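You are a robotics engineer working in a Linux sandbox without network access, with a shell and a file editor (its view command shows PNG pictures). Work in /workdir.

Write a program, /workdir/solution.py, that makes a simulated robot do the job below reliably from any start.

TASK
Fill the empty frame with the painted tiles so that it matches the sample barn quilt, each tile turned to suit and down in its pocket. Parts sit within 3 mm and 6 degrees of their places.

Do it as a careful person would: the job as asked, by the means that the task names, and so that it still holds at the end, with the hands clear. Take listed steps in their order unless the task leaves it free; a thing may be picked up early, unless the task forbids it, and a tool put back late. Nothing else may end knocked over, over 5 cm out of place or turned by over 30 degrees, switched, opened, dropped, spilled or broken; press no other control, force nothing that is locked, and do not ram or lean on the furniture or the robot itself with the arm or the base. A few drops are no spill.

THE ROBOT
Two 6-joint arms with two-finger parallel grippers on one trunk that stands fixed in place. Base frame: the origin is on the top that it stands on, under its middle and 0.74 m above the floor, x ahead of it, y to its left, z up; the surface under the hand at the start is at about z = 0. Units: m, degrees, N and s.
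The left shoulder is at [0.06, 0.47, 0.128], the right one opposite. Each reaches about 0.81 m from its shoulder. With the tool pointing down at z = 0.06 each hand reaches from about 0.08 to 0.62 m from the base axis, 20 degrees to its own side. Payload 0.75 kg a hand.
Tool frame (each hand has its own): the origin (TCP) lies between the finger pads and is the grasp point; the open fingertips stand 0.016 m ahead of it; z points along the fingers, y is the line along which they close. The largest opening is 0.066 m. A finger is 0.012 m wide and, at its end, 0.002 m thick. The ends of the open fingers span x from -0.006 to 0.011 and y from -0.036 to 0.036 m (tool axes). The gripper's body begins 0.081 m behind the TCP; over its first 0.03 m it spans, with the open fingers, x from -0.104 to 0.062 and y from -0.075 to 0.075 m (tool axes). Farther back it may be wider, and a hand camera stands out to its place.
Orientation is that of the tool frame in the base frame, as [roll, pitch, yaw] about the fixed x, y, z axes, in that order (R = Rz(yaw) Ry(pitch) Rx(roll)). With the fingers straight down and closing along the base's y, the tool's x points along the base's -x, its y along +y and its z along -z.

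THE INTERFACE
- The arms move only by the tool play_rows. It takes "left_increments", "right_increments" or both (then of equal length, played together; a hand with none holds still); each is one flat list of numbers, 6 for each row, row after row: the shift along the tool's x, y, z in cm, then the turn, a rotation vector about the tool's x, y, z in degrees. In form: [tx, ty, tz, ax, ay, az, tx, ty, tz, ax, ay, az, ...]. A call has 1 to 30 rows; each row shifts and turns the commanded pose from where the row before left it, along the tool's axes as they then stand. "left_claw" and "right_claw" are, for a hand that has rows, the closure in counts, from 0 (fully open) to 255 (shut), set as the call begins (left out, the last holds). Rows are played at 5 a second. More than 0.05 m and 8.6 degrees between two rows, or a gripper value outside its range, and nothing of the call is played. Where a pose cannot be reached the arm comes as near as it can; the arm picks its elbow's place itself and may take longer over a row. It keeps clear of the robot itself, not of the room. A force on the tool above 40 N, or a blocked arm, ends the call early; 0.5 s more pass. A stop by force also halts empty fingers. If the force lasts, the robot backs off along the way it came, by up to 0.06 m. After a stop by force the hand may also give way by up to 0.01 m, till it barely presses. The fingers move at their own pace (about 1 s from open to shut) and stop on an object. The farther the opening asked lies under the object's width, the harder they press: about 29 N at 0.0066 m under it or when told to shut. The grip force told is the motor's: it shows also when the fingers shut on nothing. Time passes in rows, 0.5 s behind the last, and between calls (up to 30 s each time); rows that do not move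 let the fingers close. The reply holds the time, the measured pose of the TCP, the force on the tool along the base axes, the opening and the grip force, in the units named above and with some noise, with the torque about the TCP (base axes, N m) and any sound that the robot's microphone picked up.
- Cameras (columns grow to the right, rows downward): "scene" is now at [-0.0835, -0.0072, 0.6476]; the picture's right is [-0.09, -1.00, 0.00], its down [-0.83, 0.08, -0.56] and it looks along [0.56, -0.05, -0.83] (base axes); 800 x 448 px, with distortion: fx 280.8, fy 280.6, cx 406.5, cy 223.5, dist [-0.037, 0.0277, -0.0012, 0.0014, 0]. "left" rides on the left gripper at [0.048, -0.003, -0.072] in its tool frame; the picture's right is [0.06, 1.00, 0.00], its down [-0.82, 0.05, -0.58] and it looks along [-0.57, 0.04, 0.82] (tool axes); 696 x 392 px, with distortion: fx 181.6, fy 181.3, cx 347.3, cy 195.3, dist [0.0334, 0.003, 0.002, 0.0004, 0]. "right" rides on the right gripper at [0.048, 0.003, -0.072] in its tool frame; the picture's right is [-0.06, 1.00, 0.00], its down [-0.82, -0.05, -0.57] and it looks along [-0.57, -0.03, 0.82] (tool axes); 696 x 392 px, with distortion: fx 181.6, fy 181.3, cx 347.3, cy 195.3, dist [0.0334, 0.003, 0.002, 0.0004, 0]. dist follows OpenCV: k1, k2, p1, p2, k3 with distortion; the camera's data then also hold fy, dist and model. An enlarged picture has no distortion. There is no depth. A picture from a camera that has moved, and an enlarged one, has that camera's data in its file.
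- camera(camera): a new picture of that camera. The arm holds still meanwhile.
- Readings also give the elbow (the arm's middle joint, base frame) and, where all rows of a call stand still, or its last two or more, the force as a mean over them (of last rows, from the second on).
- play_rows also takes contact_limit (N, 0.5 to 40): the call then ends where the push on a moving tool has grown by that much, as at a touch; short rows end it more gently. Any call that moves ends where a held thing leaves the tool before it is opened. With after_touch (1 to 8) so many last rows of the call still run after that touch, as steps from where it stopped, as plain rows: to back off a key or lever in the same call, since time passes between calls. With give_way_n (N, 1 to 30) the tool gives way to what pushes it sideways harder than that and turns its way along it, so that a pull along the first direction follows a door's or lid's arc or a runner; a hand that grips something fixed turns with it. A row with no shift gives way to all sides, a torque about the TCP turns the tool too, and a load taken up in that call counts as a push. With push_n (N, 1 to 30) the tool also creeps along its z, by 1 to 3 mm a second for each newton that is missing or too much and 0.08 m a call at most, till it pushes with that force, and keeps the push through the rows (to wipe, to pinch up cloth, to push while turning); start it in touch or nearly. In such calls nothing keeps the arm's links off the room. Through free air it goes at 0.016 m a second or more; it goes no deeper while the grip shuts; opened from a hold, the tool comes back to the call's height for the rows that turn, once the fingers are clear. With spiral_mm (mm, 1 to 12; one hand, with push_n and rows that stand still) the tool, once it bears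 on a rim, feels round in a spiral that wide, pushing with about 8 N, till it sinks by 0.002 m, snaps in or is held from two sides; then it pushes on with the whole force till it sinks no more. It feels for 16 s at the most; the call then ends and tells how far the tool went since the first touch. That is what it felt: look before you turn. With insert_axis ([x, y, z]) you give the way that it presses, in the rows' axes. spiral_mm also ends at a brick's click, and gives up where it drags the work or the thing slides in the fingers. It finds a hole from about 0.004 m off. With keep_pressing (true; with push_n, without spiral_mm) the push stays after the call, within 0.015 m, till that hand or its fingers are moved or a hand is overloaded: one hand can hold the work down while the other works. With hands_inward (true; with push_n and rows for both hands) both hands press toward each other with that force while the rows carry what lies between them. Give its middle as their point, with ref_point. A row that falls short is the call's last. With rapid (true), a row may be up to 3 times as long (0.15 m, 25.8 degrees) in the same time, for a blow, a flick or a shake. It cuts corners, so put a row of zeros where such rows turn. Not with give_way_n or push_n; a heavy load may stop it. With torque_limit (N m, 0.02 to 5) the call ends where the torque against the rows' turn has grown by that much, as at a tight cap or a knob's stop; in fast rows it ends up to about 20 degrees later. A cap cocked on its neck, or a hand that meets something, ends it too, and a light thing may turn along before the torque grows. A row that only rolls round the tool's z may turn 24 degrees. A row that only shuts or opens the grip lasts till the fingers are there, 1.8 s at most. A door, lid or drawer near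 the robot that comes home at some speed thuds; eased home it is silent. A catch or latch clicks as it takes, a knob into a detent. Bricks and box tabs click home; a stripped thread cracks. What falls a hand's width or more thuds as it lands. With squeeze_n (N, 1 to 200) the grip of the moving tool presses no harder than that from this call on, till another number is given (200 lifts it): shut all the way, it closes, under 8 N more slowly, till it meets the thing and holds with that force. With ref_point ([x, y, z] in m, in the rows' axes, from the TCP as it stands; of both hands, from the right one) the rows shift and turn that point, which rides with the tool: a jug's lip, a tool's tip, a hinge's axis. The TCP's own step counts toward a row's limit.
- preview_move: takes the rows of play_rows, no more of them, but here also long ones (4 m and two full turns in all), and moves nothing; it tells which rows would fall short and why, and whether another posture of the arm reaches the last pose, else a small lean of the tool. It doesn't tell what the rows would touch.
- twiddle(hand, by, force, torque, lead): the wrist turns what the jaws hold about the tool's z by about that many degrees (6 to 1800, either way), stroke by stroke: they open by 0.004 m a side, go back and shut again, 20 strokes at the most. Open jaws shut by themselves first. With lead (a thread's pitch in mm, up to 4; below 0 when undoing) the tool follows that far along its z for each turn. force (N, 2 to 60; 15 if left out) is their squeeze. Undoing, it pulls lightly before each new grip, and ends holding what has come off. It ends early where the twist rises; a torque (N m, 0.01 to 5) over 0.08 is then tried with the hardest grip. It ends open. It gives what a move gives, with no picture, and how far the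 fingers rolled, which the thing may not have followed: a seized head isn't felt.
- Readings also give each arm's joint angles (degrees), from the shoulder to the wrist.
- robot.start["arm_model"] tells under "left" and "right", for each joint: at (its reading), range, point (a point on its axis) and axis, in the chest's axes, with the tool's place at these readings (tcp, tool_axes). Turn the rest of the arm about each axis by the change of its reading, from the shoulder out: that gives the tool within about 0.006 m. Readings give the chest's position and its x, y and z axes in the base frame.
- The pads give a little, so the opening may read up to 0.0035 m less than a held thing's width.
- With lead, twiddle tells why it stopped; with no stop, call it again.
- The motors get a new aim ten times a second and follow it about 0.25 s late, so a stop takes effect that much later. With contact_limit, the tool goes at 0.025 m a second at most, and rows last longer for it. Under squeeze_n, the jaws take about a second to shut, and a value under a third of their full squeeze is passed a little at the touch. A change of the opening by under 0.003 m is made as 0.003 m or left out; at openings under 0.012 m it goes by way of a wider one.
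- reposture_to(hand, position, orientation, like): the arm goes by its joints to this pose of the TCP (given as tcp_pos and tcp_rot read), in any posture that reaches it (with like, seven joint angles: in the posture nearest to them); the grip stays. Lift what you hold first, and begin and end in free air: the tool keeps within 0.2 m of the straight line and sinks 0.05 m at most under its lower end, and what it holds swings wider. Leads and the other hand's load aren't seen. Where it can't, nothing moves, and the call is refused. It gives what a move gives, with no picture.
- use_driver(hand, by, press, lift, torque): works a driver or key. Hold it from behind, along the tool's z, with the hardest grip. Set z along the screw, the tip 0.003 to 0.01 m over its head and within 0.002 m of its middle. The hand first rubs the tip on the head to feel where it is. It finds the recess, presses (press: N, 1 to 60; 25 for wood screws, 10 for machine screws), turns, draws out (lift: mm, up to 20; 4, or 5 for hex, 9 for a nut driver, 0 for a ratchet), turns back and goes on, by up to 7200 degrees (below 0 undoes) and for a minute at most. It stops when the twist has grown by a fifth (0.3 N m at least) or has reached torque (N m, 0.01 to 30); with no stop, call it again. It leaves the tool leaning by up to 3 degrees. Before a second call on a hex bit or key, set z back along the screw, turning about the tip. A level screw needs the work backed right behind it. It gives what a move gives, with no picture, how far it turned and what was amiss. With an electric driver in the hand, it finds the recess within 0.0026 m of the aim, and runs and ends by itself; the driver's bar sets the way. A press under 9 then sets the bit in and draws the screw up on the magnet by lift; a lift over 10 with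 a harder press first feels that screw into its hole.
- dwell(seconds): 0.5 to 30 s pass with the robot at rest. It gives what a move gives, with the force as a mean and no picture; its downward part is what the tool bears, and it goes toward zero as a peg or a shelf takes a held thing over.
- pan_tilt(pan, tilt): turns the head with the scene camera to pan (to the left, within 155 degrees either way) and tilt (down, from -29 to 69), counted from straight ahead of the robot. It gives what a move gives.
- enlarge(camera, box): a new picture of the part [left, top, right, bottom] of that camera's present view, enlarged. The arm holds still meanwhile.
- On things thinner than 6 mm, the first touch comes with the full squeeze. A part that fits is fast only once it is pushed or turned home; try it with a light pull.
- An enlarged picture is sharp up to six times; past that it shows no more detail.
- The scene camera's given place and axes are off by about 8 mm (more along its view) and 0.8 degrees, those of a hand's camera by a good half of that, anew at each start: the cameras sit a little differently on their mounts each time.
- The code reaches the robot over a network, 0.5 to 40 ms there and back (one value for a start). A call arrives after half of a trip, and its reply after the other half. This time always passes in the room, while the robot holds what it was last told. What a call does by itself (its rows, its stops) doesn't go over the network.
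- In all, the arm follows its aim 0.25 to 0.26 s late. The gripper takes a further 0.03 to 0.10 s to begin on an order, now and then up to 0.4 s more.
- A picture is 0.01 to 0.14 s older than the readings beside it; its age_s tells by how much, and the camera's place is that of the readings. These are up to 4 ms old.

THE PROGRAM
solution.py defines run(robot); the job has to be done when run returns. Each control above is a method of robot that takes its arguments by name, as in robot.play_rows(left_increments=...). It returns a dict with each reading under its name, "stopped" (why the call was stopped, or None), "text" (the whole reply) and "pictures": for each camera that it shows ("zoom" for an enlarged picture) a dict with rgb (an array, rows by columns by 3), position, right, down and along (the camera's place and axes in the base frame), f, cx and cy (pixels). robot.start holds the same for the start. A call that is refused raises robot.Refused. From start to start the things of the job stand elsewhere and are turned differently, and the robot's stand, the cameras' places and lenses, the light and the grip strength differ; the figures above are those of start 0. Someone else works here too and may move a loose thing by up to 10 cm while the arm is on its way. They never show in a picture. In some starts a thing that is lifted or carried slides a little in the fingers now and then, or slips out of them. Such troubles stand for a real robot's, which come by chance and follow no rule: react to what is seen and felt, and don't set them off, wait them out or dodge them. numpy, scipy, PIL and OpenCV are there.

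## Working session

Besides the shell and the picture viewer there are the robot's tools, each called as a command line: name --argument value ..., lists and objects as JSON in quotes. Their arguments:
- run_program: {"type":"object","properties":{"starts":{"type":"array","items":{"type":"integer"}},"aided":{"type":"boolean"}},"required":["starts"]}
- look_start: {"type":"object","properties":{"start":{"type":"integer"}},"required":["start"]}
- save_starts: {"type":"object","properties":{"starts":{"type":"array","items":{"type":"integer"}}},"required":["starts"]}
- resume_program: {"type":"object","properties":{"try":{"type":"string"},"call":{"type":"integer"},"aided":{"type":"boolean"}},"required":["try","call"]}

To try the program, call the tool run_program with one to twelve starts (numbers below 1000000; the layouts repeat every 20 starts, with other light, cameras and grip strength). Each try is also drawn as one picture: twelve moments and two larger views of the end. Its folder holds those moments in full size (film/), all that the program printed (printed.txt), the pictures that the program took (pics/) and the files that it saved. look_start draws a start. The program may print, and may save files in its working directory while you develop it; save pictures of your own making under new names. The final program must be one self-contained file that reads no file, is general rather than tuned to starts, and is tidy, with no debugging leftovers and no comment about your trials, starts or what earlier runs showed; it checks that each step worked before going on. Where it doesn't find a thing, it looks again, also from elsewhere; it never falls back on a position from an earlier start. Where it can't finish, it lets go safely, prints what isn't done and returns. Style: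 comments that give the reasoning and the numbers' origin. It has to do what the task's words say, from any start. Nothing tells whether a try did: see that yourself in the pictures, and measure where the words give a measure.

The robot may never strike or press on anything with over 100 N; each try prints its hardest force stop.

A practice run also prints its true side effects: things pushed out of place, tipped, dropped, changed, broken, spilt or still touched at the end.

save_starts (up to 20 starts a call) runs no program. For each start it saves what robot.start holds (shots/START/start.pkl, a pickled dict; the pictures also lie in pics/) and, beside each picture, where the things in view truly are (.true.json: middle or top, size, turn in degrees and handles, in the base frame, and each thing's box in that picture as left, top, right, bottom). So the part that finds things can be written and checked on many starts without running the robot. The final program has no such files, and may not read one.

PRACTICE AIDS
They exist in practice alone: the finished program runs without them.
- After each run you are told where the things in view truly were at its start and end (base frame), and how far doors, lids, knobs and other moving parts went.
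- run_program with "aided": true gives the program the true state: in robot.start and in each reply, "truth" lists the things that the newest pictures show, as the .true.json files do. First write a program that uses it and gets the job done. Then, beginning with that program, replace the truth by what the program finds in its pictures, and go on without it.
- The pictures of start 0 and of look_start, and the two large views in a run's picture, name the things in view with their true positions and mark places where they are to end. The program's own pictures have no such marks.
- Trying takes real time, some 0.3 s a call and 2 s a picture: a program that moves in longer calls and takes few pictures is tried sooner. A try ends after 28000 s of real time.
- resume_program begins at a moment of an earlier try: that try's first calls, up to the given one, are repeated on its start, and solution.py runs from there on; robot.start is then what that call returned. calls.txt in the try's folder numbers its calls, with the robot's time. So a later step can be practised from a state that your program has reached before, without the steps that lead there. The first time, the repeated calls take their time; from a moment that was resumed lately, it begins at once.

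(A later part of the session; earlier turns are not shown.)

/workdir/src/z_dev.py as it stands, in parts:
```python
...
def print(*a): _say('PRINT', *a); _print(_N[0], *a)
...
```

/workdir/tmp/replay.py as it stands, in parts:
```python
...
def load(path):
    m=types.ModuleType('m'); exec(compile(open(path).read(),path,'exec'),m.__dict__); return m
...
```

View /workdir/runs/012_start25/film.png

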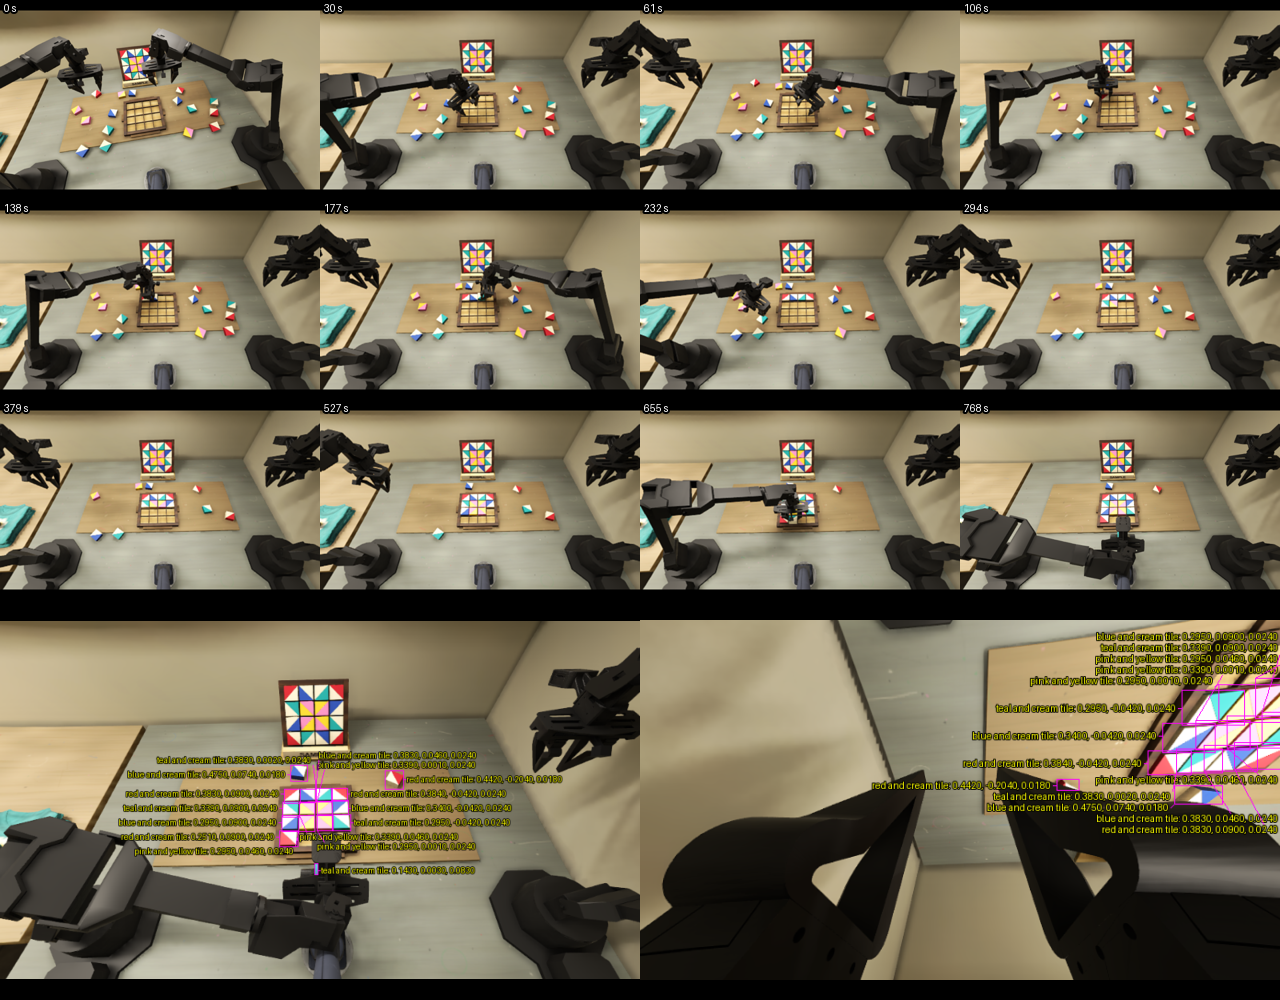

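```bash
cd /workdir && awk '$1>=286 && $1<=345' runs/012_start25/trace.txt | cut -c1-170; python - <<'E'
import pickle
st,log=pickle.load(open('/workdir/runs/012_start25/log.pkl','rb'))
print(log[146][2]['text'][:900]); print(log[380][2]['text'][:700])
E
```

```text
286   claw 43 42.9 0.1 [292.8 -41.7  25.4]
287   move r [293. -42.  53.] err [ 0.5  0.1 -0.5 -0.1 -0.1 -0. ] el 81 F [0.0, 1.1, -4.4] gap 42.9  2
288     tile 0.98 53 [-0.4  0.3  0.1  0.2 -0.  -0. ] z 33.4
288 CONFIRM True
288 PICK right red [ 270. -342.   23.] tilt 1 0 -20 t 559.1
289   move r [ 270. -343.   70.] err [-0.7  0.8  0.4  0.1 -0.1 -0. ] el 127 F [5.0, 2.3, -1.7] gap 56.2  3
290     tile 0.88 58 [1.5 0.  2.7 1.2 1.  5.6] z 26.0
291   move r [ 264. -341.   35.] err [-0.3 -1.  -0.7 -0.2 -0.   0.1] el 131 F [1.8, 0.0, 2.9] gap 56.2  1
292     tile 0.91 60 [-0.7  0.2  0.1 -0.2 -0.3  0.1] z 26.1
293   move r [ 264. -341.   20.] err [ 0.1  0.3 -0.6 -0.  -0.1 -0. ] el 133 F [2.0, -0.5, 3.1] gap 56.2 fine 1
294   claw 0 39.0 25.1 [ 263.3 -340.8   19.3]
294 INSERT (3, 0) right lean -20 yaw 91
296   move r [250.  90.  56.] err [-0.6  0.8  0.8  0.   0.1  0.3] el 63 F [0.2, 0.4, 3.0] gap 39.0  3
297     tile 0.94 49 [ 0.3 -0.4  0.5 -0.2 -0.2  0.3] z 64.2
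297   held [-2.  -0.3 -6.7] change [ 0.2 -0.3 -0.5  0.1  0.2 -0.3] 
297   frame r 0.98 40 [-0.3 -0.7  0.6  0.   0.1  0.2]
297 TRY (3, 0) right close x el 63 tilt 17 1
298   slide 1 gap [1.5 1.3] far [-0.4 -0.2] z [21.4 23.5 23.5 25.6] yaw 0.1 err [-0.6  0.8  0.4] el 64 F [0.2, 0.8, 1.7]
299   slide 1 gap [1.4 1.2] far [-0.2 -0.2] z [14.4 16.4 16.5 18.5] yaw -0.1 err [-0.7  0.9  0.9] el 65 F [1.7, 1.7, 3.2]
300   slide 1 gap [2.1 1.3] far [-1.  -0.2] z [ 9.  10.9 11.  13. ] yaw -0.1 err [0.  0.8 0.7] el 66 F [1.1, 2.3, 3.1]
301   slide 3 gap [ 1.1 -4.4] far [0.  5.3] z [ 9.7 10.7 10.2 11.2] yaw -0.1 err [ 0.7  4.5 10.9] el 66 F [0.9, 2.5, 3.3]
302     tile 1.0 52 [ 0.  -0.2  0.1  2.2  0.5  0. ] z 44.1
302   held [-1.9 -0.3 -6.9] change [ 0.1 -0.  -0.2 -0.5 -2.2  0.2] RESULT gap [ 0.1 -4.5] far [1.  5.4] z [10.9 11.5 10.  10.6] yaw -0.1
303   move r [248.  95.  55.] err [0.1 0.1 0.2 0.1 0.1 0.1] el 65 F [-0.2, 1.6, -4.6] gap 39.0  1
304     tile 0.98 51 [ 0.   0.  -0.   0.1  0.1 -0. ] z 62.4
304   held [-1.9 -0.3 -6.9] change [-0.  -0.   0.  -0.1 -0.1  0.1] 
304   frame r 0.95 40 [ 0.1 -0.3  0.4  0.   0.   0.1]
304 TRY (3, 0) right close x el 65 tilt 19 1.5
305   slide 1 gap [3.5 2.9] far [-2.4 -1.8] z [20.9 22.9 23.1 25.1] yaw -0.1 err [ 1.5 -0.8 -0.1] el 62 F [-3.2, -11.5, -1.4]
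306   slide 1 gap [3.6 1.2] far [-2.4 -0.2] z [21.9 24.2 23.9 26.2] yaw -0.1 err [1.4 0.8 1. ] el 61 F [1.2, 4.7, 0.0]
307   slide 1 gap [0.8 2.5] far [ 0.1 -1.2] z [22.  23.9 24.2 26.1] yaw 0.3 err [-1.1 -0.3  0. ] el 61 F [-1.2, -2.5, -2.3]
308   slide 1 gap [2.3 2.5] far [-1.1 -1.5] z [14.  16.2 16.1 18.3] yaw -0.2 err [ 0.2 -0.4  0.5] el 62 F [0.7, 1.2, 2.7]
309   slide 1 gap [2.3 2.8] far [-1.1 -1.7] z [ 7.7  9.8  9.9 12. ] yaw -0.1 err [ 0.2 -0.7 -0.4] el 63 F [-0.9, -2.1, 1.6]
310   slide 3 gap [ 0.5 -1.9] far [0.6 2.8] z [3.3 4.1 4.8 5.6] yaw -0.2 err [0.2 2.3 4.9] el 62 F [2.6, 6.6, 1.9]
311     tile 0.98 40 [ 0.   1.  -1.5 -4.7 -0.2 -0.3] z 36.3
311   held [-2.5 -0.3 -5.1] change [-0.6  0.   1.7  0.2  4.7  0.1] RESULT gap [ 0.2 -0.7] far [1.1 1.7] z [0.3 1.2 5.1 6. ] yaw -0.4
312   claw 43 42.9 0.1 [247.3  92.2  29.1]
313   move r [247.  92.  57.] err [ 0.3 -0.4  0.3  0.1 -0.1  0.1] el 60 F [0.2, 1.4, -3.6] gap 42.9  2
314     tile 1.0 52 [-0.3  0.2 -0.2  0.2 -0.2 -0.1] z 33.2
314 CONFIRM True
314 PICK left teal [176. 210.  25.] tilt 13 0 0 t 606.9
315   move r [ 270. -420.  240.] err [-0.6  0.8  2.4  0.1 -0.3  0.2] el 111 F [0.8, 0.7, -4.7] gap 42.9  3
317   move l [178. 210.  70.] err [-0.8  0.1 -3.2  0.2  0.5 -0.3] el 130 F [1.6, -4.8, -0.4] gap 55.8  3
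318     tile 0.0 0 [0. 0. 0. 0. 0. 0.] z 24.6
318     tile 1.0 66 [-0.5  0.3 -1.7  0.4 -0.9  1.5] z 23.0
319   move l [173. 211.  32.] err [-2.1  1.2 -2.4  0.3  0.6 -0.2] el 135 F [0.8, -0.5, 2.7] gap 55.8  1
320     tile 1.0 66 [-0.  -0.2  0.4 -0.1  0.   0. ] z 23.4
321   move l [176. 211.  18.] err [-1.8  0.4 -3.3  0.1  0.3 -0.2] el 136 F [0.3, -0.5, 3.5] gap 55.8 fine 1
322   claw 0 39.0 24.6 [174.5 211.9  13.7]
322 INSERT (3, 1) left lean 0 yaw 1
324   move l [253.  46.  55.] err [-3.5 -0.1 -4.3  0.3  0.3 -0.3] el 90 F [-0.1, -1.5, 3.6] gap 39.0  4
325     tile 0.96 53 [ 0.9  0.4  1.4 -0.6 -0.1 -0.1] z 61.0
325   held [  1.3   0.3 -10.1] change [-1.   0.3 -1.4  0.6 -0.1  0.1] 
325   frame l 0.83 39 [-0.9  0.5  0.1 -0.1 -0.1 -0.1]
325 TRY (3, 1) left close y el 91 tilt 6 1
326   slide 1 gap [0.8 3.3] far [ 0.4 -2.1] z [18.7 20.6 23.  24.9] yaw -0.2 err [-1.2 -1.3 -2.4] el 91 F [1.6, -0.5, 3.2]
327   slide 1 gap [0.6 3. ] far [ 0.7 -1.8] z [18.7 20.5 22.9 24.7] yaw -0.2 err [-1.5 -1.  -0.1] el 91 F [-0.1, 2.0, 0.1]
328   slide 1 gap [0.4 2.9] far [ 0.9 -1.7] z [18.5 20.3 22.7 24.5] yaw -0.2 err [-1.7 -0.9 -0.2] el 91 F [-0.3, 0.2, -0.6]
329   slide 1 gap [-0.6  1.7] far [ 1.7 -0.4] z [10.8 12.6 15.  16.8] yaw -0.1 err [-2.6  0.3 -2.8] el 92 F [-0.9, 1.8, 5.6]
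330   slide 1 gap [-0.5  2.8] far [ 1.7 -1.5] z [10.4 12.3 14.7 16.7] yaw -0.1 err [-2.6 -0.7 -0.3] el 92 F [-0.7, 1.6, 0.9]
331   slide 1 gap [-0.4  3. ] far [ 1.6 -1.7] z [10.4 12.3 14.7 16.7] yaw -0.1 err [-2.4 -0.9  0. ] el 92 F [-1.3, 1.2, 3.1]
332   slide 1 gap [0.4 4. ] far [ 0.6 -2.6] z [ 9.1 10.9 13.6 15.5] yaw 0.1 err [-1.6 -1.8  0.9] el 92 F [-1.6, 3.9, 6.9]
333   slide 2 gap [1.1 3.9] far [ 0.1 -2.5] z [ 7.2  9.4 11.7 13.9] yaw 0.1 err [ 3.3 -1.6  2.1] el 92 F [3.2, -3.3, 9.1]
334   slide 2 gap [0.3 3.7] far [ 0.9 -2.3] z [ 5.   7.3  9.6 11.9] yaw -0.0 err [ 2.5 -1.5  1.7] el 92 F [3.3, -2.4, 9.1]
335   slide 3 gap [-2.1  1.1] far [ 3.2 -0.2] z [2.1 2.9 3.4 4.2] yaw -0.1 err [-2.4 -0.8  3.6] el 88 F [-5.7, 11.9, 11.7]
336     tile 0.98 51 [ 2.8 -0.3  2.1  1.5 20.4 -0.7] z 38.5
336   held [ -1.6  -0.1 -12.1] change [-2.9 -0.4 -2.  -1.7 20.4  0.3] RESULT gap [-4.4  0.4] far [8.  0.3] z [12.9 -0.2 13.  -0.1] yaw -0.5
337   move l [247.  47.  55.] err [-1.6  0.4 -5.   0.2  0.3 -0.1] el 86 F [0.4, -1.4, -4.4] gap 39.0  1
338     tile 1.0 52 [ 0.   0.  -0.1  0.  -0.1 -0. ] z 61.6
338   held [ -1.6  -0.1 -12.1] change [-0.   0.   0.1 -0.  -0.1  0. ] 
338   frame l 0.94 29 [-0.8  0.2 -0.2  0.3 -0.  -0. ]
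338 TRY (3, 1) left close y el 86 tilt 1 1.5
339   slide 1 gap [-1.6  2. ] far [ 2.9 -0.9] z [16.7 18.4 20.8 22.6] yaw -0.3 err [-3.8 -0.1 -4.5] el 100 F [1.6, -6.9, -1.7]
340   slide 1 gap [-1.9  3.4] far [ 3.3 -2.3] z [16.1 18.  20.6 22.4] yaw -0.4 err [-4.  -1.4 -0.4] el 101 F [-0.7, 2.1, -0.8]
341   slide 1 gap [-0.9  2.9] far [ 2.2 -1.7] z [15.9 17.7 20.4 22.2] yaw -0.2 err [-3.  -0.9 -0.2] el 101 F [0.7, -2.1, 0.1]
342   slide 1 gap [-0.2  3. ] far [ 1.5 -1.8] z [11.3 13.2 15.5 17.4] yaw -0.3 err [-2.3 -1.  -2.3] el 100 F [-0.8, 3.9, 2.9]
343   slide 1 gap [-0.7  3.4] far [ 2.  -2.1] z [11.4 13.3 15.6 17.5] yaw -0.1 err [-2.8 -1.3  0.1] el 100 F [-0.4, -1.9, 1.3]
344   slide 1 gap [-0.5  3.4] far [ 1.9 -2.4] z [11.4 13.3 15.6 17.5] yaw -0.4 err [-2.6 -1.5 -0. ] el 100 F [-0.7, 0.7, 1.2]
345   slide 1 gap [0.6 4.2] far [ 1.  -3.2] z [ 8.7 10.8 13.2 15.3] yaw -0.6 err [-1.7 -2.3  0.7] el 101 F [-0.6, 0.0, 8.8]
time_s: 297.6
left_tcp_pos: [0.2822, 0.4207, 0.2592]
left_tcp_rot: [179.6, -1.1, 176.2]
left_contact_force: [-1.9, 0.5, -1.4]
left_torque: [-0.07, -0.13, -0.03]
left_finger_gap: 0.0429
left_finger_force: 0.0
left_joint angles: [12.7, -23.8, 0.0, 107.6, -0.2, 97.4, 8.9]
left_elbow: [-0.005, 0.4849, 0.4271]
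right_tcp_pos: [0.2488, -0.3272, 0.1855]
right_tcp_rot: [176.4, 4.6, 166.1]
right_contact_force: [-0.6, 0.0, -3.3]
right_torque: [0.1, -0.2, -0.03]
right_finger_gap: 0.0558
right_finger_force: 0.0
right_joint angles: [38.3, -26.5, 0.0, 123.9, -1.4, 76.9, 52.3]
right_elbow: [-0.0029, -0.5199, 0.4231]
right joints allow a turn about the tool's z of: [120.0, -220.0]
the right upper arm leant on something, up to 40 N
chest position: [-0.0001, 0.0, 0.1281]
chest axes: [[1.0, 0.0, 0.0], [0.0, 1.0, 0.0], [0.0, 0.0, 1.0]]
head pan, tilt: [-0.1, 54.1]
hardest press of base, trunk or arm so far: 
time_s: 737.2
left_tcp_pos: [0.146, 0.0061, 0.0828]
left_tcp_rot: [174.6, 43.6, 174.9]
left_contact_force: [1.4, 8.2, -1.2]
left_torque: [-0.12, 0.02, -0.16]
left_finger_gap: 0.039
left_finger_force: 25.6
left_joint angles: [96.3, 30.4, 0.0, 85.3, -44.4, 77.6, 108.6]
left_elbow: [0.0379, 0.2679, 0.3571]
left hand out of reach, approached as far as the arm can: row 10 (row 10: the arm would meet the robot's body; short by 0.004 m and 0.0 degrees)
right_tcp_pos: [0.2693, -0.4167, 0.2617]
right_tcp_rot: [176.2, 1.7, 178.2]
right_contact_force: [0.2, -0.7, 0.7]
right_torque: [0.01, -0.02, 0.01]
right_finger_gap: 0.0429
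right_finger_force: 0.1
right_joint angles: [11.2, -28.4, 0.0, 110.6, 3.3, 95
```

```bash
cd /workdir && cat > tmp/tries.py <<'E'
"""tries.py GLOB [all]: one line per insertion attempt."""
import sys,glob,re
n=f=0
for d in sorted(glob.glob('runs/'+sys.argv[1])):
    cur=None
    for l in open(d+'/trace.txt'):
        if ' TRY ' in l: cur=[l.strip()]
        elif cur and 'slide' in l: cur.append(l.strip())
        elif cur and ('RESULT' in l or 'PRINT' in l):
            z=[float(x) for x in re.search(r'RESULT.* z \[(.*?)\]',l).group(1).split()] if 'RESULT' in l else [99]
            n+=1; bad=max(z)>6.1; f+=bad
            if bad or 'all' in sys.argv: print(d[9:],cur[0],len(cur)-1,re.sub(r' +',' ',l[l.find('change'):].strip()),'FAIL'*bad)
            cur=None
print(n,f)
E
python tmp/tries.py '012_*' | cut -c1-200
```

```text
start24 261 TRY (3, 0) left close y el 77 tilt 17 1 4 change [ 0.9 0.1 -1.5 0.1 0.3 0.5] RESULT gap [0.6 0.1] far [0.7 0.8] z [3.8 5.1 5.1 6.4] yaw -0.3 FAIL
start24 268 TRY (3, 0) left close y el 76 tilt 20 1.5 4 change [ 0.7 0.1 -1.3 0.2 0.7 0.3] RESULT gap [0.7 0.2] far [0.5 0.7] z [3.6 5.1 4.8 6.3] yaw -0.2 FAIL
start25 242 TRY (2, 2) left close y el 80 tilt 16 1 10 change [-3. 0.9 1.3 -2.5 -6.3 -0.3] RESULT gap [-4.9 6.1] far [ 6.3 -5.6] z [ 8.6 5.4 12.1 8.8] yaw -0.7 FAIL
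start25 297 TRY (3, 0) right close x el 63 tilt 17 1 4 change [ 0.1 -0. -0.2 -0.5 -2.2 0.2] RESULT gap [ 0.1 -4.5] far [1. 5.4] z [10.9 11.5 10. 10.6] yaw -0.1 FAIL
start25 325 TRY (3, 1) left close y el 91 tilt 6 1 10 change [-2.9 -0.4 -2. -1.7 20.4 0.3] RESULT gap [-4.4 0.4] far [8. 0.3] z [12.9 -0.2 13. -0.1] yaw -0.5 FAIL
start25 338 TRY (3, 1) left close y el 86 tilt 1 1.5 10 change [-3.1 0.5 -1.7 2.4 13.6 -0.2] RESULT gap [-4.7 1.4] far [ 7.2 -1.6] z [12.5 4.3 15.5 7.4] yaw -1.4 FAIL
start25 351 TRY (3, 1) left close y el 96 tilt 22 1 12 change [-3. 0. -1. 0.1 10.4 -0.1] RESULT gap [-3.9 3.4] far [ 5.5 -2.8] z [12.1 6.3 13.9 8.1] yaw -0.5 FAIL
start25 366 TRY (3, 1) left close y el 98 tilt 36 2 13  FAIL
start26 153 TRY (1, 2) right close x el 111 tilt 27 1 7 change [-0.1 -0.1 -0.1 -0. 2.9 -0.5] RESULT gap [0.8 2.9] far [ 0.5 -1.8] z [3.5 5. 7.3 8.8] yaw 0.3 FAIL
start26 163 TRY (1, 2) right close x el 107 tilt 23 1.5 5 change [ 0.3 0. 0.1 0. -3.3 0.4] RESULT gap [0.8 1.4] far [-0.3 0.1] z [5.3 6.4 4.5 5.6] yaw -0.7 FAIL
start26 171 TRY (1, 2) right close x el 105 tilt 20 1 5 change [ 0.1 0. -0.1 0.1 0.1 -0. ] RESULT gap [0.3 1.6] far [ 0.8 -0.6] z [4.8 5.9 6.4 7.6] yaw 0.0 FAIL
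start26 179 TRY (1, 2) right close x el 107 tilt 24 2 5 change [ 0.1 -0. -0.3 0.6 -1.2 -0.2] RESULT gap [0.3 0.4] far [0.6 0.7] z [5.8 6.6 6.4 7.2] yaw -0.1 FAIL
start28 43 TRY (0, 0) right close x el 66 tilt 17 1 4 change [ 0.1 -0. -0.2 0.2 -0.7 -0.1] RESULT gap [-2.6 -2.4] far [3.8 3.2] z [11.2 11.5 10.9 11.3] yaw 0.2 FAIL
start3 43 TRY (0, 0) right close x el 65 tilt 17 1 4 change [ 0.2 0. -0.3 0.1 0.2 0.2] RESULT gap [-0.7 -1.2] far [1.7 2.3] z [5.2 5.9 5.9 6.6] yaw -0.1 FAIL
start3 50 TRY (0, 0) right close x el 66 tilt 19 1.5 6 change [ 0.1 -0. -0.1 0. -0. 0.1] RESULT gap [-4.8 -2.3] far [5.6 3.5] z [10.5 11.2 11. 11.6] yaw -0.3 FAIL
start3 59 TRY (0, 0) right close x el 66 tilt 19 1 4 change [ 0.2 0. -0.2 -0. 0.1 0.1] RESULT gap [ 0.1 -0.4] far [0.9 1.5] z [4.7 5.8 5.8 6.9] yaw -0.1 FAIL
start3 66 TRY (0, 0) right close x el 65 tilt 18 2 4 change [ 0.2 0. -0.3 0.1 0.4 0.2] RESULT gap [-1.7 -2.3] far [2.6 3.4] z [4.6 5.5 5.5 6.4] yaw -0.1 FAIL
start3 94 TRY (0, 0) left close x el 66 tilt 23 1 6 change [ 0.1 0.1 -0.5 0.3 -1.1 -0.3] RESULT gap [0.2 3.3] far [ 0.7 -2.2] z [7.6 8.5 8.4 9.3] yaw -0.1 FAIL
start3 103 TRY (0, 0) left close x el 67 tilt 24 1.5 5 change [ 0. 0.1 -0.3 0.1 -0.1 -0.1] RESULT gap [0.8 3.8] far [ 0.3 -2.8] z [6.7 7.8 8.4 9.5] yaw 0.0 FAIL
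start3 111 TRY (0, 0) left close x el 66 tilt 24 1 4 change [-0. 0.1 -0.4 0.2 0.8 -0.2] RESULT gap [1.7 3.1] far [-0.6 -2. ] z [5.9 7. 8. 9. ] yaw 0.0 FAIL
start3 118 TRY (0, 0) left close x el 67 tilt 23 2 5 change [-0.1 0. -0.3 0.3 1.2 -0. ] RESULT gap [-0.2 2.6] far [ 1.2 -1.5] z [4.7 5.6 7. 7.9] yaw -0.0 FAIL
start3 217 TRY (1, 0) left close y el 65 tilt 16 1 9 change [-0.4 -0. -0.6 -0.6 6.1 0.2] RESULT gap [-1.6 1.3] far [ 2.7 -0.4] z [7.8 4.9 8.7 5.8] yaw -0.1 FAIL
start3 362 TRY (2, 2) right close x el 98 tilt 8 1 5 change [-0.6 -0.1 -0.8 -1.1 11.2 0.4] RESULT gap [ 0. -2.1] far [0.6 3.9] z [7.7 8.2 1. 1.5] yaw -0.4 FAIL
start31 226 TRY (2, 2) left close x el 69 tilt 27 1 7 change [ 0.1 0. -0.4 -0.1 0.4 -0.1] RESULT gap [-0.2 2. ] far [ 1.2 -0.9] z [5.1 5.9 6.8 7.6] yaw 0.1 FAIL
149 24
```

```bash
cd /workdir && python - <<'E'
import pickle,glob,re
for d in sorted(glob.glob('runs/01[0-2]_*')):
    try: st,log=pickle.load(open(d+'/log.pkl','rb'))
    except Exception as e: print(d,e); continue
    seen=set()
    for n,(c,k,r) in enumerate(log):
        for l in r['text'].split('\n'):
            if not re.match(r'(time_s|left_|right_|chest|head pan|(left|right) joints allow|picture|camera|zoom|scene)',l) and l.strip():
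                key=re.sub(r'[-\d.]+','#',l)[:60]
                if key not in seen and (d.endswith('012_start25') or 'lean' in l or 'press' in l):
                    seen.add(key); print(d[5:],n+1,l[:200],r.get('left_joint angles'),r.get('right_joint angles'))
E
cat runs/012_start25/printed.txt | head -5; ls runs/012_start25 runs/012_start25/film
```

```text
012_start25 4 taken None None
012_start25 5 3.02 times; it has an f, cx and cy of its own None None
012_start25 147 the right upper arm leant on something, up to 40 N [12.7, -23.8, 0.0, 107.6, -0.2, 97.4, 8.9] [38.3, -26.5, 0.0, 123.9, -1.4, 76.9, 52.3]
012_start25 147 hardest press of base, trunk or arm so far: 34 N [12.7, -23.8, 0.0, 107.6, -0.2, 97.4, 8.9] [38.3, -26.5, 0.0, 123.9, -1.4, 76.9, 52.3]
012_start25 147 stops so far: 1 [12.7, -23.8, 0.0, 107.6, -0.2, 97.4, 8.9] [38.3, -26.5, 0.0, 123.9, -1.4, 76.9, 52.3]
012_start25 147 stopped in row 13 (right hand): the arm was blocked; the commanded pose is now the measured one [12.7, -23.8, 0.0, 107.6, -0.2, 97.4, 8.9] [38.3, -26.5, 0.0, 123.9, -1.4, 76.9, 52.3]
012_start25 381 left hand out of reach, approached as far as the arm can: row 10 (row 10: the arm would meet the robot's body; short by 0.004 m and 0.0 degrees) [96.3, 30.4, 0.0, 85.3, -44.4, 77.6, 108.6] [11.2, -28.4, 0.0, 110.6, 3.3, 95.3, 13.3]
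012_start25 381 the left wrist leant on something, up to 16 N [96.3, 30.4, 0.0, 85.3, -44.4, 77.6, 108.6] [11.2, -28.4, 0.0, 110.6, 3.3, 95.3, 13.3]
147 Looking again: the right arm stopped: stopped in row 13 (right hand): the arm was blocked; the commanded pose is now the measured one
380 Looking again: the tile does not sit in the fingers
381 Looking again: the left arm stopped: out of reach
384 Looking again: the left arm stopped: out of reach
387 Looking again: the left arm stopped: out of reach
runs/012_start25:
calls.txt
film
film.png
log.pkl
pics
printed.txt
solution.py
trace.txt

runs/012_start25/film:
00_0s.png
01_30s.png
02_61s.png
03_106s.png
04_138s.png
05_177s.png
06_232s.png
07_294s.png
08_379s.png
09_527s.png
10_655s.png
11_768s.png
```

```bash
cd /workdir && (awk '$1>=41 && $1<=57' runs/012_start3/trace.txt;  awk '$1>=92 && $1<=110' runs/012_start3/trace.txt; awk '$1>=153 && $1<=178' runs/012_start26/trace.txt; awk '$1>=261 && $1<=266' runs/012_start24/trace.txt ) | grep -v "  tile \|frame" | cut -c1-170
```

```text
41   claw 0 38.9 33.1 [ 527.6 -269.3   16.7]
41 INSERT (0, 0) right lean -20 yaw 90
42   move r [393.  -5.  58.] err [-0.7  0.9  1.   0.1  0.1  0.3] el 65 F [1.7, 0.6, 2.6] gap 38.9  4
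43   held [-3.5 -0.  -8.3] change [-1.8 -0.  -3.5  0.9 -0.7 -0.7] 
43 TRY (0, 0) right close x el 65 tilt 17 1
44   slide 1 gap [2.6 2.5] far [-1.6 -1.3] z [19.4 21.5 21.5 23.6] yaw -0.2 err [-0.5 -0.4 -1.6] el 65 F [-1.5, -3.1, 1.8]
45   slide 1 gap [1.9 1.9] far [-1.  -0.5] z [14.1 16.3 16.3 18.4] yaw -0.3 err [0.1 0.4 0.7] el 66 F [-0.2, 0.4, 2.9]
46   slide 1 gap [2.3 2. ] far [-1.3 -0.7] z [ 7.9 10.  10.  12.1] yaw -0.2 err [-0.3  0.2 -0.3] el 66 F [0.5, -0.5, 2.6]
47   slide 3 gap [-0.2 -2.2] far [1.3 3.1] z [5.  5.7 5.5 6.2] yaw 0.1 err [0.5 2.3 6.1] el 69 F [7.7, 8.4, 1.2]
48   held [-3.4 -0.  -8.6] change [ 0.2  0.  -0.3  0.1  0.2  0.2] RESULT gap [-0.7 -1.2] far [1.7 2.3] z [5.2 5.9 5.9 6.6] yaw -0.1
49   move r [395.  -2.  53.] err [ 0.2  1.6  2.1  0.1  0.1 -0. ] el 67 F [4.1, 4.8, -2.4] gap 38.9  1
50   held [-3.5 -0.  -8.4] change [-0.1 -0.   0.2  0.  -0.1 -0.1] 
50 TRY (0, 0) right close x el 66 tilt 19 1.5
51   slide 1 gap [1.9 3.2] far [-0.9 -2. ] z [22. 24. 24. 26.] yaw -0.2 err [ 0.1 -1.1  0.9] el 65 F [-7.6, -7.9, -1.2]
52   slide 1 gap [2.7 3. ] far [-1.4 -2.1] z [11.6 13.9 13.9 16.2] yaw 0.3 err [-0.5 -1.  -1.7] el 65 F [-3.4, -3.4, 2.5]
53   slide 1 gap [0.6 1.7] far [ 0.4 -0.5] z [12.7 14.7 14.8 16.7] yaw -0.2 err [1.4 0.5 0.9] el 65 F [-0.4, 1.1, -0.6]
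54   slide 1 gap [2.5 1.3] far [-1.3 -0.2] z [12.3 14.6 14.3 16.6] yaw 0.1 err [-0.3  0.8 -0.3] el 65 F [0.1, 1.2, -0.8]
55   slide 1 gap [2.3 1.5] far [-1.  -0.5] z [ 8.5 10.6 10.6 12.7] yaw 0.1 err [-0.1  0.6  0.3] el 65 F [1.5, 1.2, 3.3]
56   slide 3 gap [-4.1 -3.1] far [5.  4.2] z [10.7 11.3 11.1 11.7] yaw -0.2 err [ 4.2  3.3 11.6] el 68 F [9.5, 10.3, 3.5]
57   held [-3.5 -0.  -8.5] change [ 0.1 -0.  -0.1  0.  -0.   0.1] RESULT gap [-4.8 -2.3] far [5.6 3.5] z [10.5 11.2 11.  11.6] yaw -0.3
93   move l [393.  -6.  56.] err [ 0.8 -1.6 -0.2  0.2 -0.1 -0.2] el 66 F [1.5, -1.3, 3.4] gap 38.7  4
94   held [ 1.8  0.  -7.6] change [ 0.1  0.  -1.  -0.3 -0.6 -0. ] 
94 TRY (0, 0) left close x el 66 tilt 23 1
95   slide 1 gap [2.1 3.5] far [-1.1 -2.2] z [24.8 27.2 26.6 29. ] yaw -0.2 err [ 0.  -1.4  3.8] el 67 F [3.9, -2.3, 2.0]
96   slide 1 gap [2.1 2.2] far [-1.2 -1. ] z [24.4 26.9 26.  28.4] yaw -0.2 err [-0.  -0.2 -0.5] el 67 F [-0.4, 0.8, -1.6]
97   slide 1 gap [2.2 2.9] far [-1.1 -1.8] z [14.1 16.2 16.1 18.2] yaw -0.1 err [-0.1 -0.8  0.6] el 69 F [2.1, -1.1, 2.2]
98   slide 1 gap [2.6 2.4] far [-1.6 -1.2] z [ 9.5 11.7 11.6 13.7] yaw -0.2 err [-0.5 -0.2  1.3] el 69 F [0.3, -2.1, 2.7]
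99   slide 1 gap [2.8 2.2] far [-1.7 -1. ] z [ 7.5  9.8  9.5 11.7] yaw -0.1 err [-0.6 -0.1  0.4] el 69 F [0.6, -0.2, 2.1]
100   slide 3 gap [1.  3.3] far [-0.3 -2. ] z [6.5 7.5 8.  9. ] yaw -0.5 err [-0.9 -2.7  8.2] el 69 F [-8.1, 11.5, 8.7]
101   held [ 1.8  0.1 -8.1] change [ 0.1  0.1 -0.5  0.3 -1.1 -0.3] RESULT gap [0.2 3.3] far [ 0.7 -2.2] z [7.6 8.5 8.4 9.3] yaw -0.1
102   move l [395.  -8.  53.] err [-1.7 -1.5  1.1 -0.1  0.2 -0.2] el 67 F [1.1, -1.0, -4.9] gap 38.7  1
103   held [ 1.7  0.1 -7.8] change [-0.1 -0.   0.3  0.2  1.   0.1] 
103 TRY (0, 0) left close x el 67 tilt 24 1.5
104   slide 1 gap [4.4 2.8] far [-3.4 -1.6] z [19.3 21.6 21.3 23.5] yaw -0.1 err [-2.3 -0.7 -1.7] el 68 F [-2.9, 3.3, 1.1]
105   slide 1 gap [2.5 3.1] far [-1.6 -1.8] z [19.9 22.1 22.1 24.2] yaw -0.3 err [-0.5 -0.9  0.7] el 67 F [-3.4, 4.2, -1.6]
106   slide 1 gap [2.2 2.9] far [-1.3 -1.6] z [13.9 15.9 16.  18. ] yaw -0.3 err [-0.2 -0.7  0.4] el 68 F [1.3, -1.7, 2.2]
107   slide 1 gap [2.6 1.6] far [-1.5 -0.4] z [ 9.  11.1 10.9 13. ] yaw -0.0 err [-0.5  0.5  0.7] el 69 F [0.5, -0.2, 3.1]
108   slide 3 gap [1.8 3.5] far [-0.8 -2.4] z [6.2 7.3 7.8 8.9] yaw -0.2 err [-1.5 -3.   8. ] el 69 F [-5.5, 6.7, 6.7]
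109   held [ 1.8  0.1 -8.1] change [ 0.   0.1 -0.3  0.1 -0.1 -0.1] RESULT gap [0.8 3.8] far [ 0.3 -2.8] z [6.7 7.8 8.4 9.5] yaw 0.0
110   move l [395.  -8.  54.] err [-0.1 -1.7  1.7 -0.3 -0.  -0. ] el 67 F [2.7, -2.7, -4.2] gap 38.7  1
153   held [  6.7   0.1 -10.7] change [ 3.5  0.1 -2.2  0.2 -0.1  0.9] 
153 TRY (1, 2) right close x el 111 tilt 27 1
154   slide 1 gap [5.2 2.3] far [-4.  -0.5] z [22.7 27.1 26.9 31.3] yaw -0.5 err [3.1 0.  1.8] el 112 F [1.5, 0.4, 2.4]
155   slide 1 gap [2.5 1.8] far [-1.2 -0.3] z [22.3 26.3 26.3 30.3] yaw -0.1 err [ 0.5 -0.3 -0.7] el 112 F [0.9, 1.1, -1.3]
156   slide 1 gap [3.3 2.9] far [-2.  -1.4] z [15.3 19.5 19.4 23.5] yaw -0.2 err [1.2 0.8 1.8] el 112 F [0.2, 0.6, 3.8]
157   slide 1 gap [1.9 1.9] far [-0.5 -0.5] z [14.9 18.9 18.9 22.8] yaw 0.0 err [-0.1 -0.1 -0.5] el 112 F [-1.9, -1.7, -1.2]
158   slide 1 gap [3.5 2.7] far [-2.2 -1.1] z [ 6.2 10.5 10.4 14.7] yaw -0.2 err [1.4 0.5 1. ] el 113 F [1.6, 0.4, 2.0]
159   slide 1 gap [3.1 2.8] far [-1.7 -1.3] z [ 5.4  9.7  9.6 13.9] yaw -0.1 err [1.  0.7 1. ] el 113 F [0.3, 0.9, 2.5]
160   slide 3 gap [1.8 2.5] far [-0.9 -1.3] z [5.  6.5 6.7 8.2] yaw -0.3 err [1.5 2.  7. ] el 109 F [-8.3, -7.5, 9.8]
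161   held [  6.5  -0.  -10.7] change [-0.1 -0.1 -0.1 -0.   2.9 -0.5] RESULT gap [0.8 2.9] far [ 0.5 -1.8] z [3.5 5.  7.3 8.8] yaw 0.3
162   move r [335. -97.  51.] err [ 0.7  0.2  2.   0.  -0.  -0.2] el 107 F [0.0, 0.0, -4.9] gap 39.2  1
163   held [  6.5  -0.  -10.8] change [ 0.  -0.  -0.  -0.4 -0.4 -0.2] 
163 TRY (1, 2) right close x el 107 tilt 23 1.5
164   slide 1 gap [2.4 2.7] far [-1.2 -1.4] z [22.8 26.  26.2 29.5] yaw 0.0 err [0.5 0.8 1. ] el 109 F [3.1, 3.2, -0.1]
165   slide 1 gap [2.4 2.6] far [-0.9 -1.2] z [13.9 18.1 18.  22.2] yaw 0.0 err [0.3 0.5 0.4] el 111 F [0.9, 0.7, 3.2]
166   slide 1 gap [3.  3.1] far [-1.4 -1.7] z [ 6.4 10.6 10.6 14.8] yaw 0.1 err [0.8 1.  1.1] el 111 F [1.8, 1.6, 2.5]
167   slide 1 gap [2.7 2.9] far [-1.2 -1.6] z [ 4.4  8.6  8.6 12.7] yaw 0.2 err [0.6 0.9 0. ] el 111 F [0.3, 0.2, 3.2]
168   slide 3 gap [2.  2.5] far [-1.3 -1.2] z [4.7 6.  6.1 7.4] yaw -0.4 err [1.8 2.  6.5] el 106 F [-8.1, -8.7, 9.2]
169   held [  6.9   0.  -10.7] change [ 0.3  0.   0.1  0.  -3.3  0.4] RESULT gap [0.8 1.4] far [-0.3  0.1] z [5.3 6.4 4.5 5.6] yaw -0.7
170   move r [335. -98.  50.] err [ 0.3 -0.2  1.5 -0.   0.1 -0.1] el 105 F [-0.6, 0.0, -3.8] gap 39.2  1
171   held [  6.8   0.  -10.6] change [-0.1 -0.   0.1 -0.1 -0.1  0. ] 
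171 TRY (1, 2) right close x el 105 tilt 20 1
172   slide 1 gap [3.2 3.1] far [-1.7 -1.7] z [24.  28.4 28.1 32.4] yaw 0.1 err [1.1 1.1 3.1] el 112 F [5.5, 5.9, -2.0]
173   slide 1 gap [2.5 3. ] far [-1.1 -1.5] z [15.  19.3 19.3 23.6] yaw -0.1 err [0.4 0.8 1.6] el 113 F [0.8, 0.9, 2.9]
174   slide 1 gap [2.5 3. ] far [-1.1 -1.5] z [ 6.9 11.1 11.3 15.5] yaw -0.1 err [0.4 0.8 1.7] el 113 F [0.3, 0.8, 2.6]
175   slide 1 gap [2.7 3. ] far [-1.3 -1.5] z [ 4.5  8.6  8.8 13. ] yaw -0.1 err [0.6 0.9 0.6] el 113 F [-0.2, 0.0, 3.1]
176   slide 3 gap [1.4 1.8] far [-0.4 -0.7] z [5.4 6.6 6.8 8.1] yaw -0.1 err [1.1 1.4 7.1] el 108 F [-8.3, -8.8, 11.1]
177   held [  6.9   0.  -10.7] change [ 0.1  0.  -0.1  0.1  0.1 -0. ] RESULT gap [0.3 1.6] far [ 0.8 -0.6] z [4.8 5.9 6.4 7.6] yaw 0.0
178   move r [335. -97.  50.] err [ 0.9  0.1  1.3  0.1  0.  -0.1] el 107 F [0.3, 0.4, -4.5] gap 39.2  1
261   held [-3.8  0.1 -7. ] change [-2.   0.1 -2.2  0.3  1.1  0.4] 
261 TRY (3, 0) left close y el 77 tilt 17 1
262   slide 1 gap [1.6 1.1] far [-0.3 -0.1] z [19.5 21.6 21.5 23.6] yaw -0.2 err [-0.6  0.9 -1.6] el 77 F [-0.1, 0.5, 1.9]
263   slide 1 gap [1.9 1.5] far [-0.7 -0.5] z [13.  15.1 15.  17.2] yaw -0.1 err [-0.3  0.5 -0.5] el 78 F [-1.0, -1.0, 3.1]
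264   slide 1 gap [2.  1.9] far [-0.9 -0.8] z [ 7.6  9.8  9.7 11.9] yaw -0.1 err [-0.1  0.2 -0.5] el 78 F [0.2, -0.2, 2.7]
265   slide 3 gap [0.3 0.2] far [0.6 1. ] z [2.6 3.8 3.8 4.9] yaw 0.2 err [0.1 0.2 4.2] el 77 F [-4.7, 11.1, 7.0]
266   held [-2.9  0.2 -8.4] change [ 0.9  0.1 -1.5  0.1  0.3  0.5] RESULT gap [0.6 0.1] far [0.7 0.8] z [3.8 5.1 5.1 6.4] yaw -0.3
```

```bash
cd /workdir && python - <<'E'
import pickle,numpy as np
np.set_printoptions(precision=2,suppress=True,linewidth=200)
st,log=pickle.load(open('runs/012_start25/log.pkl','rb'))
for n in(316,317):
    c,k,r=log[n-1]; print(n,log[n-2][2].get('time_s'),r['time_s'],len(k['left_increments'])//6,k.get('left_claw')); print(r['text'].split('right_tcp_pos')[0])
print(np.reshape(log[315][1]['left_increments'],(-1,6))[:12])
E
grep "move l" runs/012_start25/trace.txt | awk '$1>200 && $1<322' | cut -c1-120; grep "" runs/012_start25/trace.txt | awk '$1>=236 && $1<=262' | grep -v " tile \|frame" | cut -c1-160
```

```text
316 612.4 619.0 30 39
time_s: 619.0
left_tcp_pos: [0.2237, 0.2247, 0.0938]
left_tcp_rot: [-174.7, -10.9, -24.9]
left_contact_force: [-1.7, 3.2, -0.3]
left_torque: [0.13, 0.11, 0.07]
left_finger_gap: 0.0558
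left_finger_force: 0.1
left_joint angles: [63.7, -9.0, 0.0, 127.9, -13.2, 56.7, -133.9]
left_elbow: [0.065, 0.4599, 0.4342]

317 619.0 621.1 8 39
time_s: 621.1
left_tcp_pos: [0.1781, 0.2142, 0.0821]
left_tcp_rot: [-171.0, -9.8, -39.0]
left_contact_force: [1.6, -4.8, -0.4]
left_mean force: [1.97, -5.4, -1.54]
left_torque: [-0.17, 0.03, -0.01]
left_finger_gap: 0.0558
left_finger_force: 0.0
left_joint angles: [74.4, -8.8, 0.0, 130.4, -15.7, 56.6, -135.4]
left_elbow: [0.0632, 0.458, 0.4341]

[[ 0.11 -0.09  0.61 -0.32  0.65  0.96]
 [ 0.12 -0.68  0.55 -0.03 -0.5   6.69]
 [ 0.05 -0.69  0.55 -0.09 -0.5   6.73]
 [-0.02 -0.69  0.54 -0.15 -0.47  6.76]
 [-0.11 -0.69  0.54 -0.2  -0.46  6.79]
 [-0.18 -0.68  0.54 -0.26 -0.43  6.82]
 [-0.25 -0.65  0.54 -0.3  -0.39  6.84]
 [-0.33 -0.62  0.54 -0.34 -0.36  6.86]
 [-0.4  -0.58  0.53 -0.38 -0.31  6.88]
 [-0.56 -0.49  0.9   0.06  0.5   6.93]
 [-0.52 -0.49  0.53 -0.47 -0.19  6.92]
 [-0.58 -0.42  0.54 -0.48 -0.13  6.93]]
210   move l [290.  89.  56.] err [-2.   1.  -4.5  0.   0.3 -0.1] el 92 F [0.0, -0.9, -4.5] gap 42.9  2
213   move l [404. 384.  70.] err [-0.3 -1.1 -3.5  0.3  0.3 -0.4] el 109 F [-5.4, 1.4, 0.3] gap 56.2  3
215   move l [400. 381.  35.] err [-1.6 -1.2 -3.4  0.3  0.3 -0.4] el 113 F [0.8, 0.3, 2.7] gap 56.2  1
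217   move l [400. 381.  21.] err [-1.6 -0.8 -4.1  0.   0.2 -0.1] el 114 F [0.5, -0.1, 3.7] gap 56.2 fine 1
220   move l [296.  47.  55.] err [-3.3 -0.5 -4.1  0.2  0.5 -0.4] el 86 F [0.4, -0.5, 2.6] gap 39.0  3
232   move l [294.  44.  53.] err [-0.9  1.1 -6.4  0.3  0.3 -0.3] el 80 F [0.2, -1.1, -4.9] gap 42.9  2
234   move l [473. 141.  70.] err [-1.4 -0.4 -4.3  0.2  0.4 -0. ] el 70 F [-7.1, 5.5, -1.0] gap 56.2  4
236   move l [471. 140.  36.] err [-2.6 -1.6 -5.6  0.3  0.2 -0.4] el 71 F [0.4, -1.4, 2.4] gap 56.2  1
238   move l [470. 140.  21.] err [-1.4 -2.6 -0.3  0.3  0.6 -0.4] el 73 F [2.5, -0.8, 2.6] gap 56.2 fine 1
241   move l [297.   3.  59.] err [-3.6 -1.7 -4.6  0.3  0.5 -0.4] el 80 F [0.5, -1.3, 3.0] gap 39.0  4
254   move l [293.  -2.  54.] err [-2.6 -0.6 -5.6  0.2  0.5 -0.4] el 74 F [0.9, -0.9, -4.0] gap 39.0  1
267   move l [297.   2.  54.] err [-3.3  0.7 -5.2  0.   0.5 -0.4] el 75 F [0.9, -1.8, -4.9] gap 42.9  2
270   move l [270. 420. 240.] err [-0.2 -1.1 -1.7  0.   0.2 -0.5] el 108 F [1.3, -0.5, -3.4] gap 42.9  3
317   move l [178. 210.  70.] err [-0.8  0.1 -3.2  0.2  0.5 -0.3] el 130 F [1.6, -4.8, -0.4] gap 55.8  3
319   move l [173. 211.  32.] err [-2.1  1.2 -2.4  0.3  0.6 -0.2] el 135 F [0.8, -0.5, 2.7] gap 55.8  1
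321   move l [176. 211.  18.] err [-1.8  0.4 -3.3  0.1  0.3 -0.2] el 136 F [0.3, -0.5, 3.5] gap 55.8 fine 1
236   move l [471. 140.  36.] err [-2.6 -1.6 -5.6  0.3  0.2 -0.4] el 71 F [0.4, -1.4, 2.4] gap 56.2  1
238   move l [470. 140.  21.] err [-1.4 -2.6 -0.3  0.3  0.6 -0.4] el 73 F [2.5, -0.8, 2.6] gap 56.2 fine 1
239   claw 0 39.0 24.4 [468.8 137.6  20.6]
239 INSERT (2, 2) left lean 10 yaw -179
241   move l [297.   3.  59.] err [-3.6 -1.7 -4.6  0.3  0.5 -0.4] el 80 F [0.5, -1.3, 3.0] gap 39.0  4
242   held [  1.3  -1.2 -11.6] change [ 2.6 -1.2 -5.   1.9  2.6  0.2] 
242 TRY (2, 2) left close y el 80 tilt 16 1
243   slide 1 gap [-1.   3.4] far [ 2.6 -2.3] z [22.1 26.1 26.1 30. ] yaw -0.3 err [-3.1 -1.5  0.9] el 81 F [0.9, -2.9, 1.3]
244   slide 1 gap [-0.8  4.4] far [ 2.5 -3.3] z [22.  25.9 26.1 30. ] yaw -0.5 err [-3.  -2.5 -0.1] el 81 F [0.7, -1.7, 0.3]
245   slide 1 gap [-0.4  4.1] far [ 2. -3.] z [21.8 25.7 25.9 29.8] yaw -0.4 err [-2.5 -2.2 -0.2] el 81 F [-0.2, 0.8, -0.5]
246   slide 1 gap [-1.2  3.4] far [ 2.8 -2.2] z [11.6 15.5 15.7 19.6] yaw -0.3 err [-3.3 -1.5 -2.1] el 82 F [-0.6, -1.4, 7.6]
247   slide 1 gap [-1.2  4.2] far [ 2.9 -3.1] z [11.7 15.6 16.1 20. ] yaw -0.4 err [-3.3 -2.3  0.2] el 82 F [-0.7, -3.0, 3.2]
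248   slide 1 gap [-1.2  4.2] far [ 2.8 -3. ] z [11.7 15.6 16.  20. ] yaw -0.3 err [-3.3 -2.3  0. ] el 82 F [2.8, -6.0, 4.6]
249   slide 1 gap [0.8 5.2] far [ 1.1 -4. ] z [ 7.8 11.9 12.5 16.6] yaw -0.5 err [-1.5 -3.1  2.7] el 83 F [-0.6, -0.5, 12.9]
250   slide 1 gap [1.1 5.3] far [ 0.8 -4.1] z [ 7.6 12.1 12.3 16.8] yaw -0.5 err [-1.3 -3.2  4.9] el 83 F [-0.3, -2.3, 14.8]
251   slide 1 gap [1.2 5.3] far [ 0.6 -4. ] z [ 7.6 12.  12.4 16.7] yaw -0.4 err [-1.1 -3.2  5.7] el 83 F [-0.9, 2.8, 11.3]
252   slide 3 gap [-1.3  3.3] far [ 2.5 -2.4] z [ 9.  10.2 10.7 11.9] yaw -0.2 err [-1.6 -2.9 10.9] el 76 F [-6.9, 13.7, 16.0]
253   held [ -1.7  -0.3 -10.2] change [-3.   0.9  1.3 -2.5 -6.3 -0.3] RESULT gap [-4.9  6.1] far [ 6.3 -5.6] z [ 8.6  5.4 12.1  8.8] yaw -0.7
254   move l [293.  -2.  54.] err [-2.6 -0.6 -5.6  0.2  0.5 -0.4] el 74 F [0.9, -0.9, -4.0] gap 39.0  1
255   held [ -1.8  -0.3 -10.1] change [-0.1  0.1  0.1 -0.6 -0.2 -0.2] 
255 TRY (2, 2) left close y el 74 tilt 10 1.5
256   slide 1 gap [-1.7  2.8] far [ 3.5 -1.8] z [16.3 20.  20.4 24.1] yaw -0.6 err [-3.8 -1.1 -5. ] el 82 F [3.7, -10.2, -1.5]
257   slide 1 gap [-0.9  4.1] far [ 2.8 -3.1] z [15.5 19.6 19.9 24. ] yaw -0.6 err [-3.1 -2.3 -0.4] el 82 F [1.5, -4.5, 1.1]
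258   slide 1 gap [-1.7  4. ] far [ 3.4 -2.8] z [15.  19.1 19.4 23.5] yaw -0.4 err [-3.8 -2.1 -0.5] el 82 F [-0.4, 0.9, -1.6]
259   slide 1 gap [-0.9  2.8] far [ 2.4 -1.5] z [ 9.1 13.  13.2 17.1] yaw -0.3 err [-2.9 -0.9 -4.6] el 82 F [-1.9, 6.4, 0.7]
260   slide 1 gap [-0.9  3.8] far [ 2.6 -2.6] z [ 8.2 12.1 12.6 16.5] yaw -0.4 err [-3.  -1.9 -0.8] el 82 F [-0.9, 1.5, -1.1]
261   slide 1 gap [-1.   3.7] far [ 2.6 -2.5] z [ 8.1 12.  12.5 16.4] yaw -0.4 err [-3.1 -1.8 -0.1] el 83 F [0.2, -2.4, 0.3]
262   slide 1 gap [-0.3  2.9] far [ 2.1 -1.9] z [ 4.2  8.3  8.4 12.5] yaw -0.6 err [-2.5 -1.1 -1.1] el 83 F [-1.7, 5.3, 6.5]
```

look_start --start 25

```text
time_s: 0.0
left_tcp_pos: [0.3555, 0.2187, 0.2203]
left_tcp_rot: [179.4, -0.6, 179.7]
left_contact_force: [0.4, 0.1, -0.2]
left_torque: [0.0, 0.01, -0.03]
left_finger_gap: 0.0659
left_finger_force: 0.0
left_joint angles: [40.4, 6.1, 0.0, 83.9, 0.0, 90.9, 40.1]
left_elbow: [0.1289, 0.411, 0.42]
right_tcp_pos: [0.3419, -0.0854, 0.2188]
right_tcp_rot: [-179.2, -0.6, -179.8]
right_contact_force: [-0.2, 0.7, 0.4]
right_torque: [0.01, -0.02, 0.02]
right_finger_gap: 0.0659
right_finger_force: 0.1
right_joint angles: [53.7, 25.7, 0.0, 55.4, 0.1, 99.8, 53.5]
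right_elbow: [0.1692, -0.3221, 0.372]
chest position: [-0.0001, 0.0, 0.1281]
chest axes: [[1.0, -0.0002, 0.0], [0.0002, 1.0, 0.0], [0.0, 0.0, 1.0]]
head pan, tilt: [-9.2, 52.6]
pictures: runs/013_start25/pics/000_scene.png, runs/013_start25/pics/000_right.png, runs/013_start25/pics/000_left.png
```

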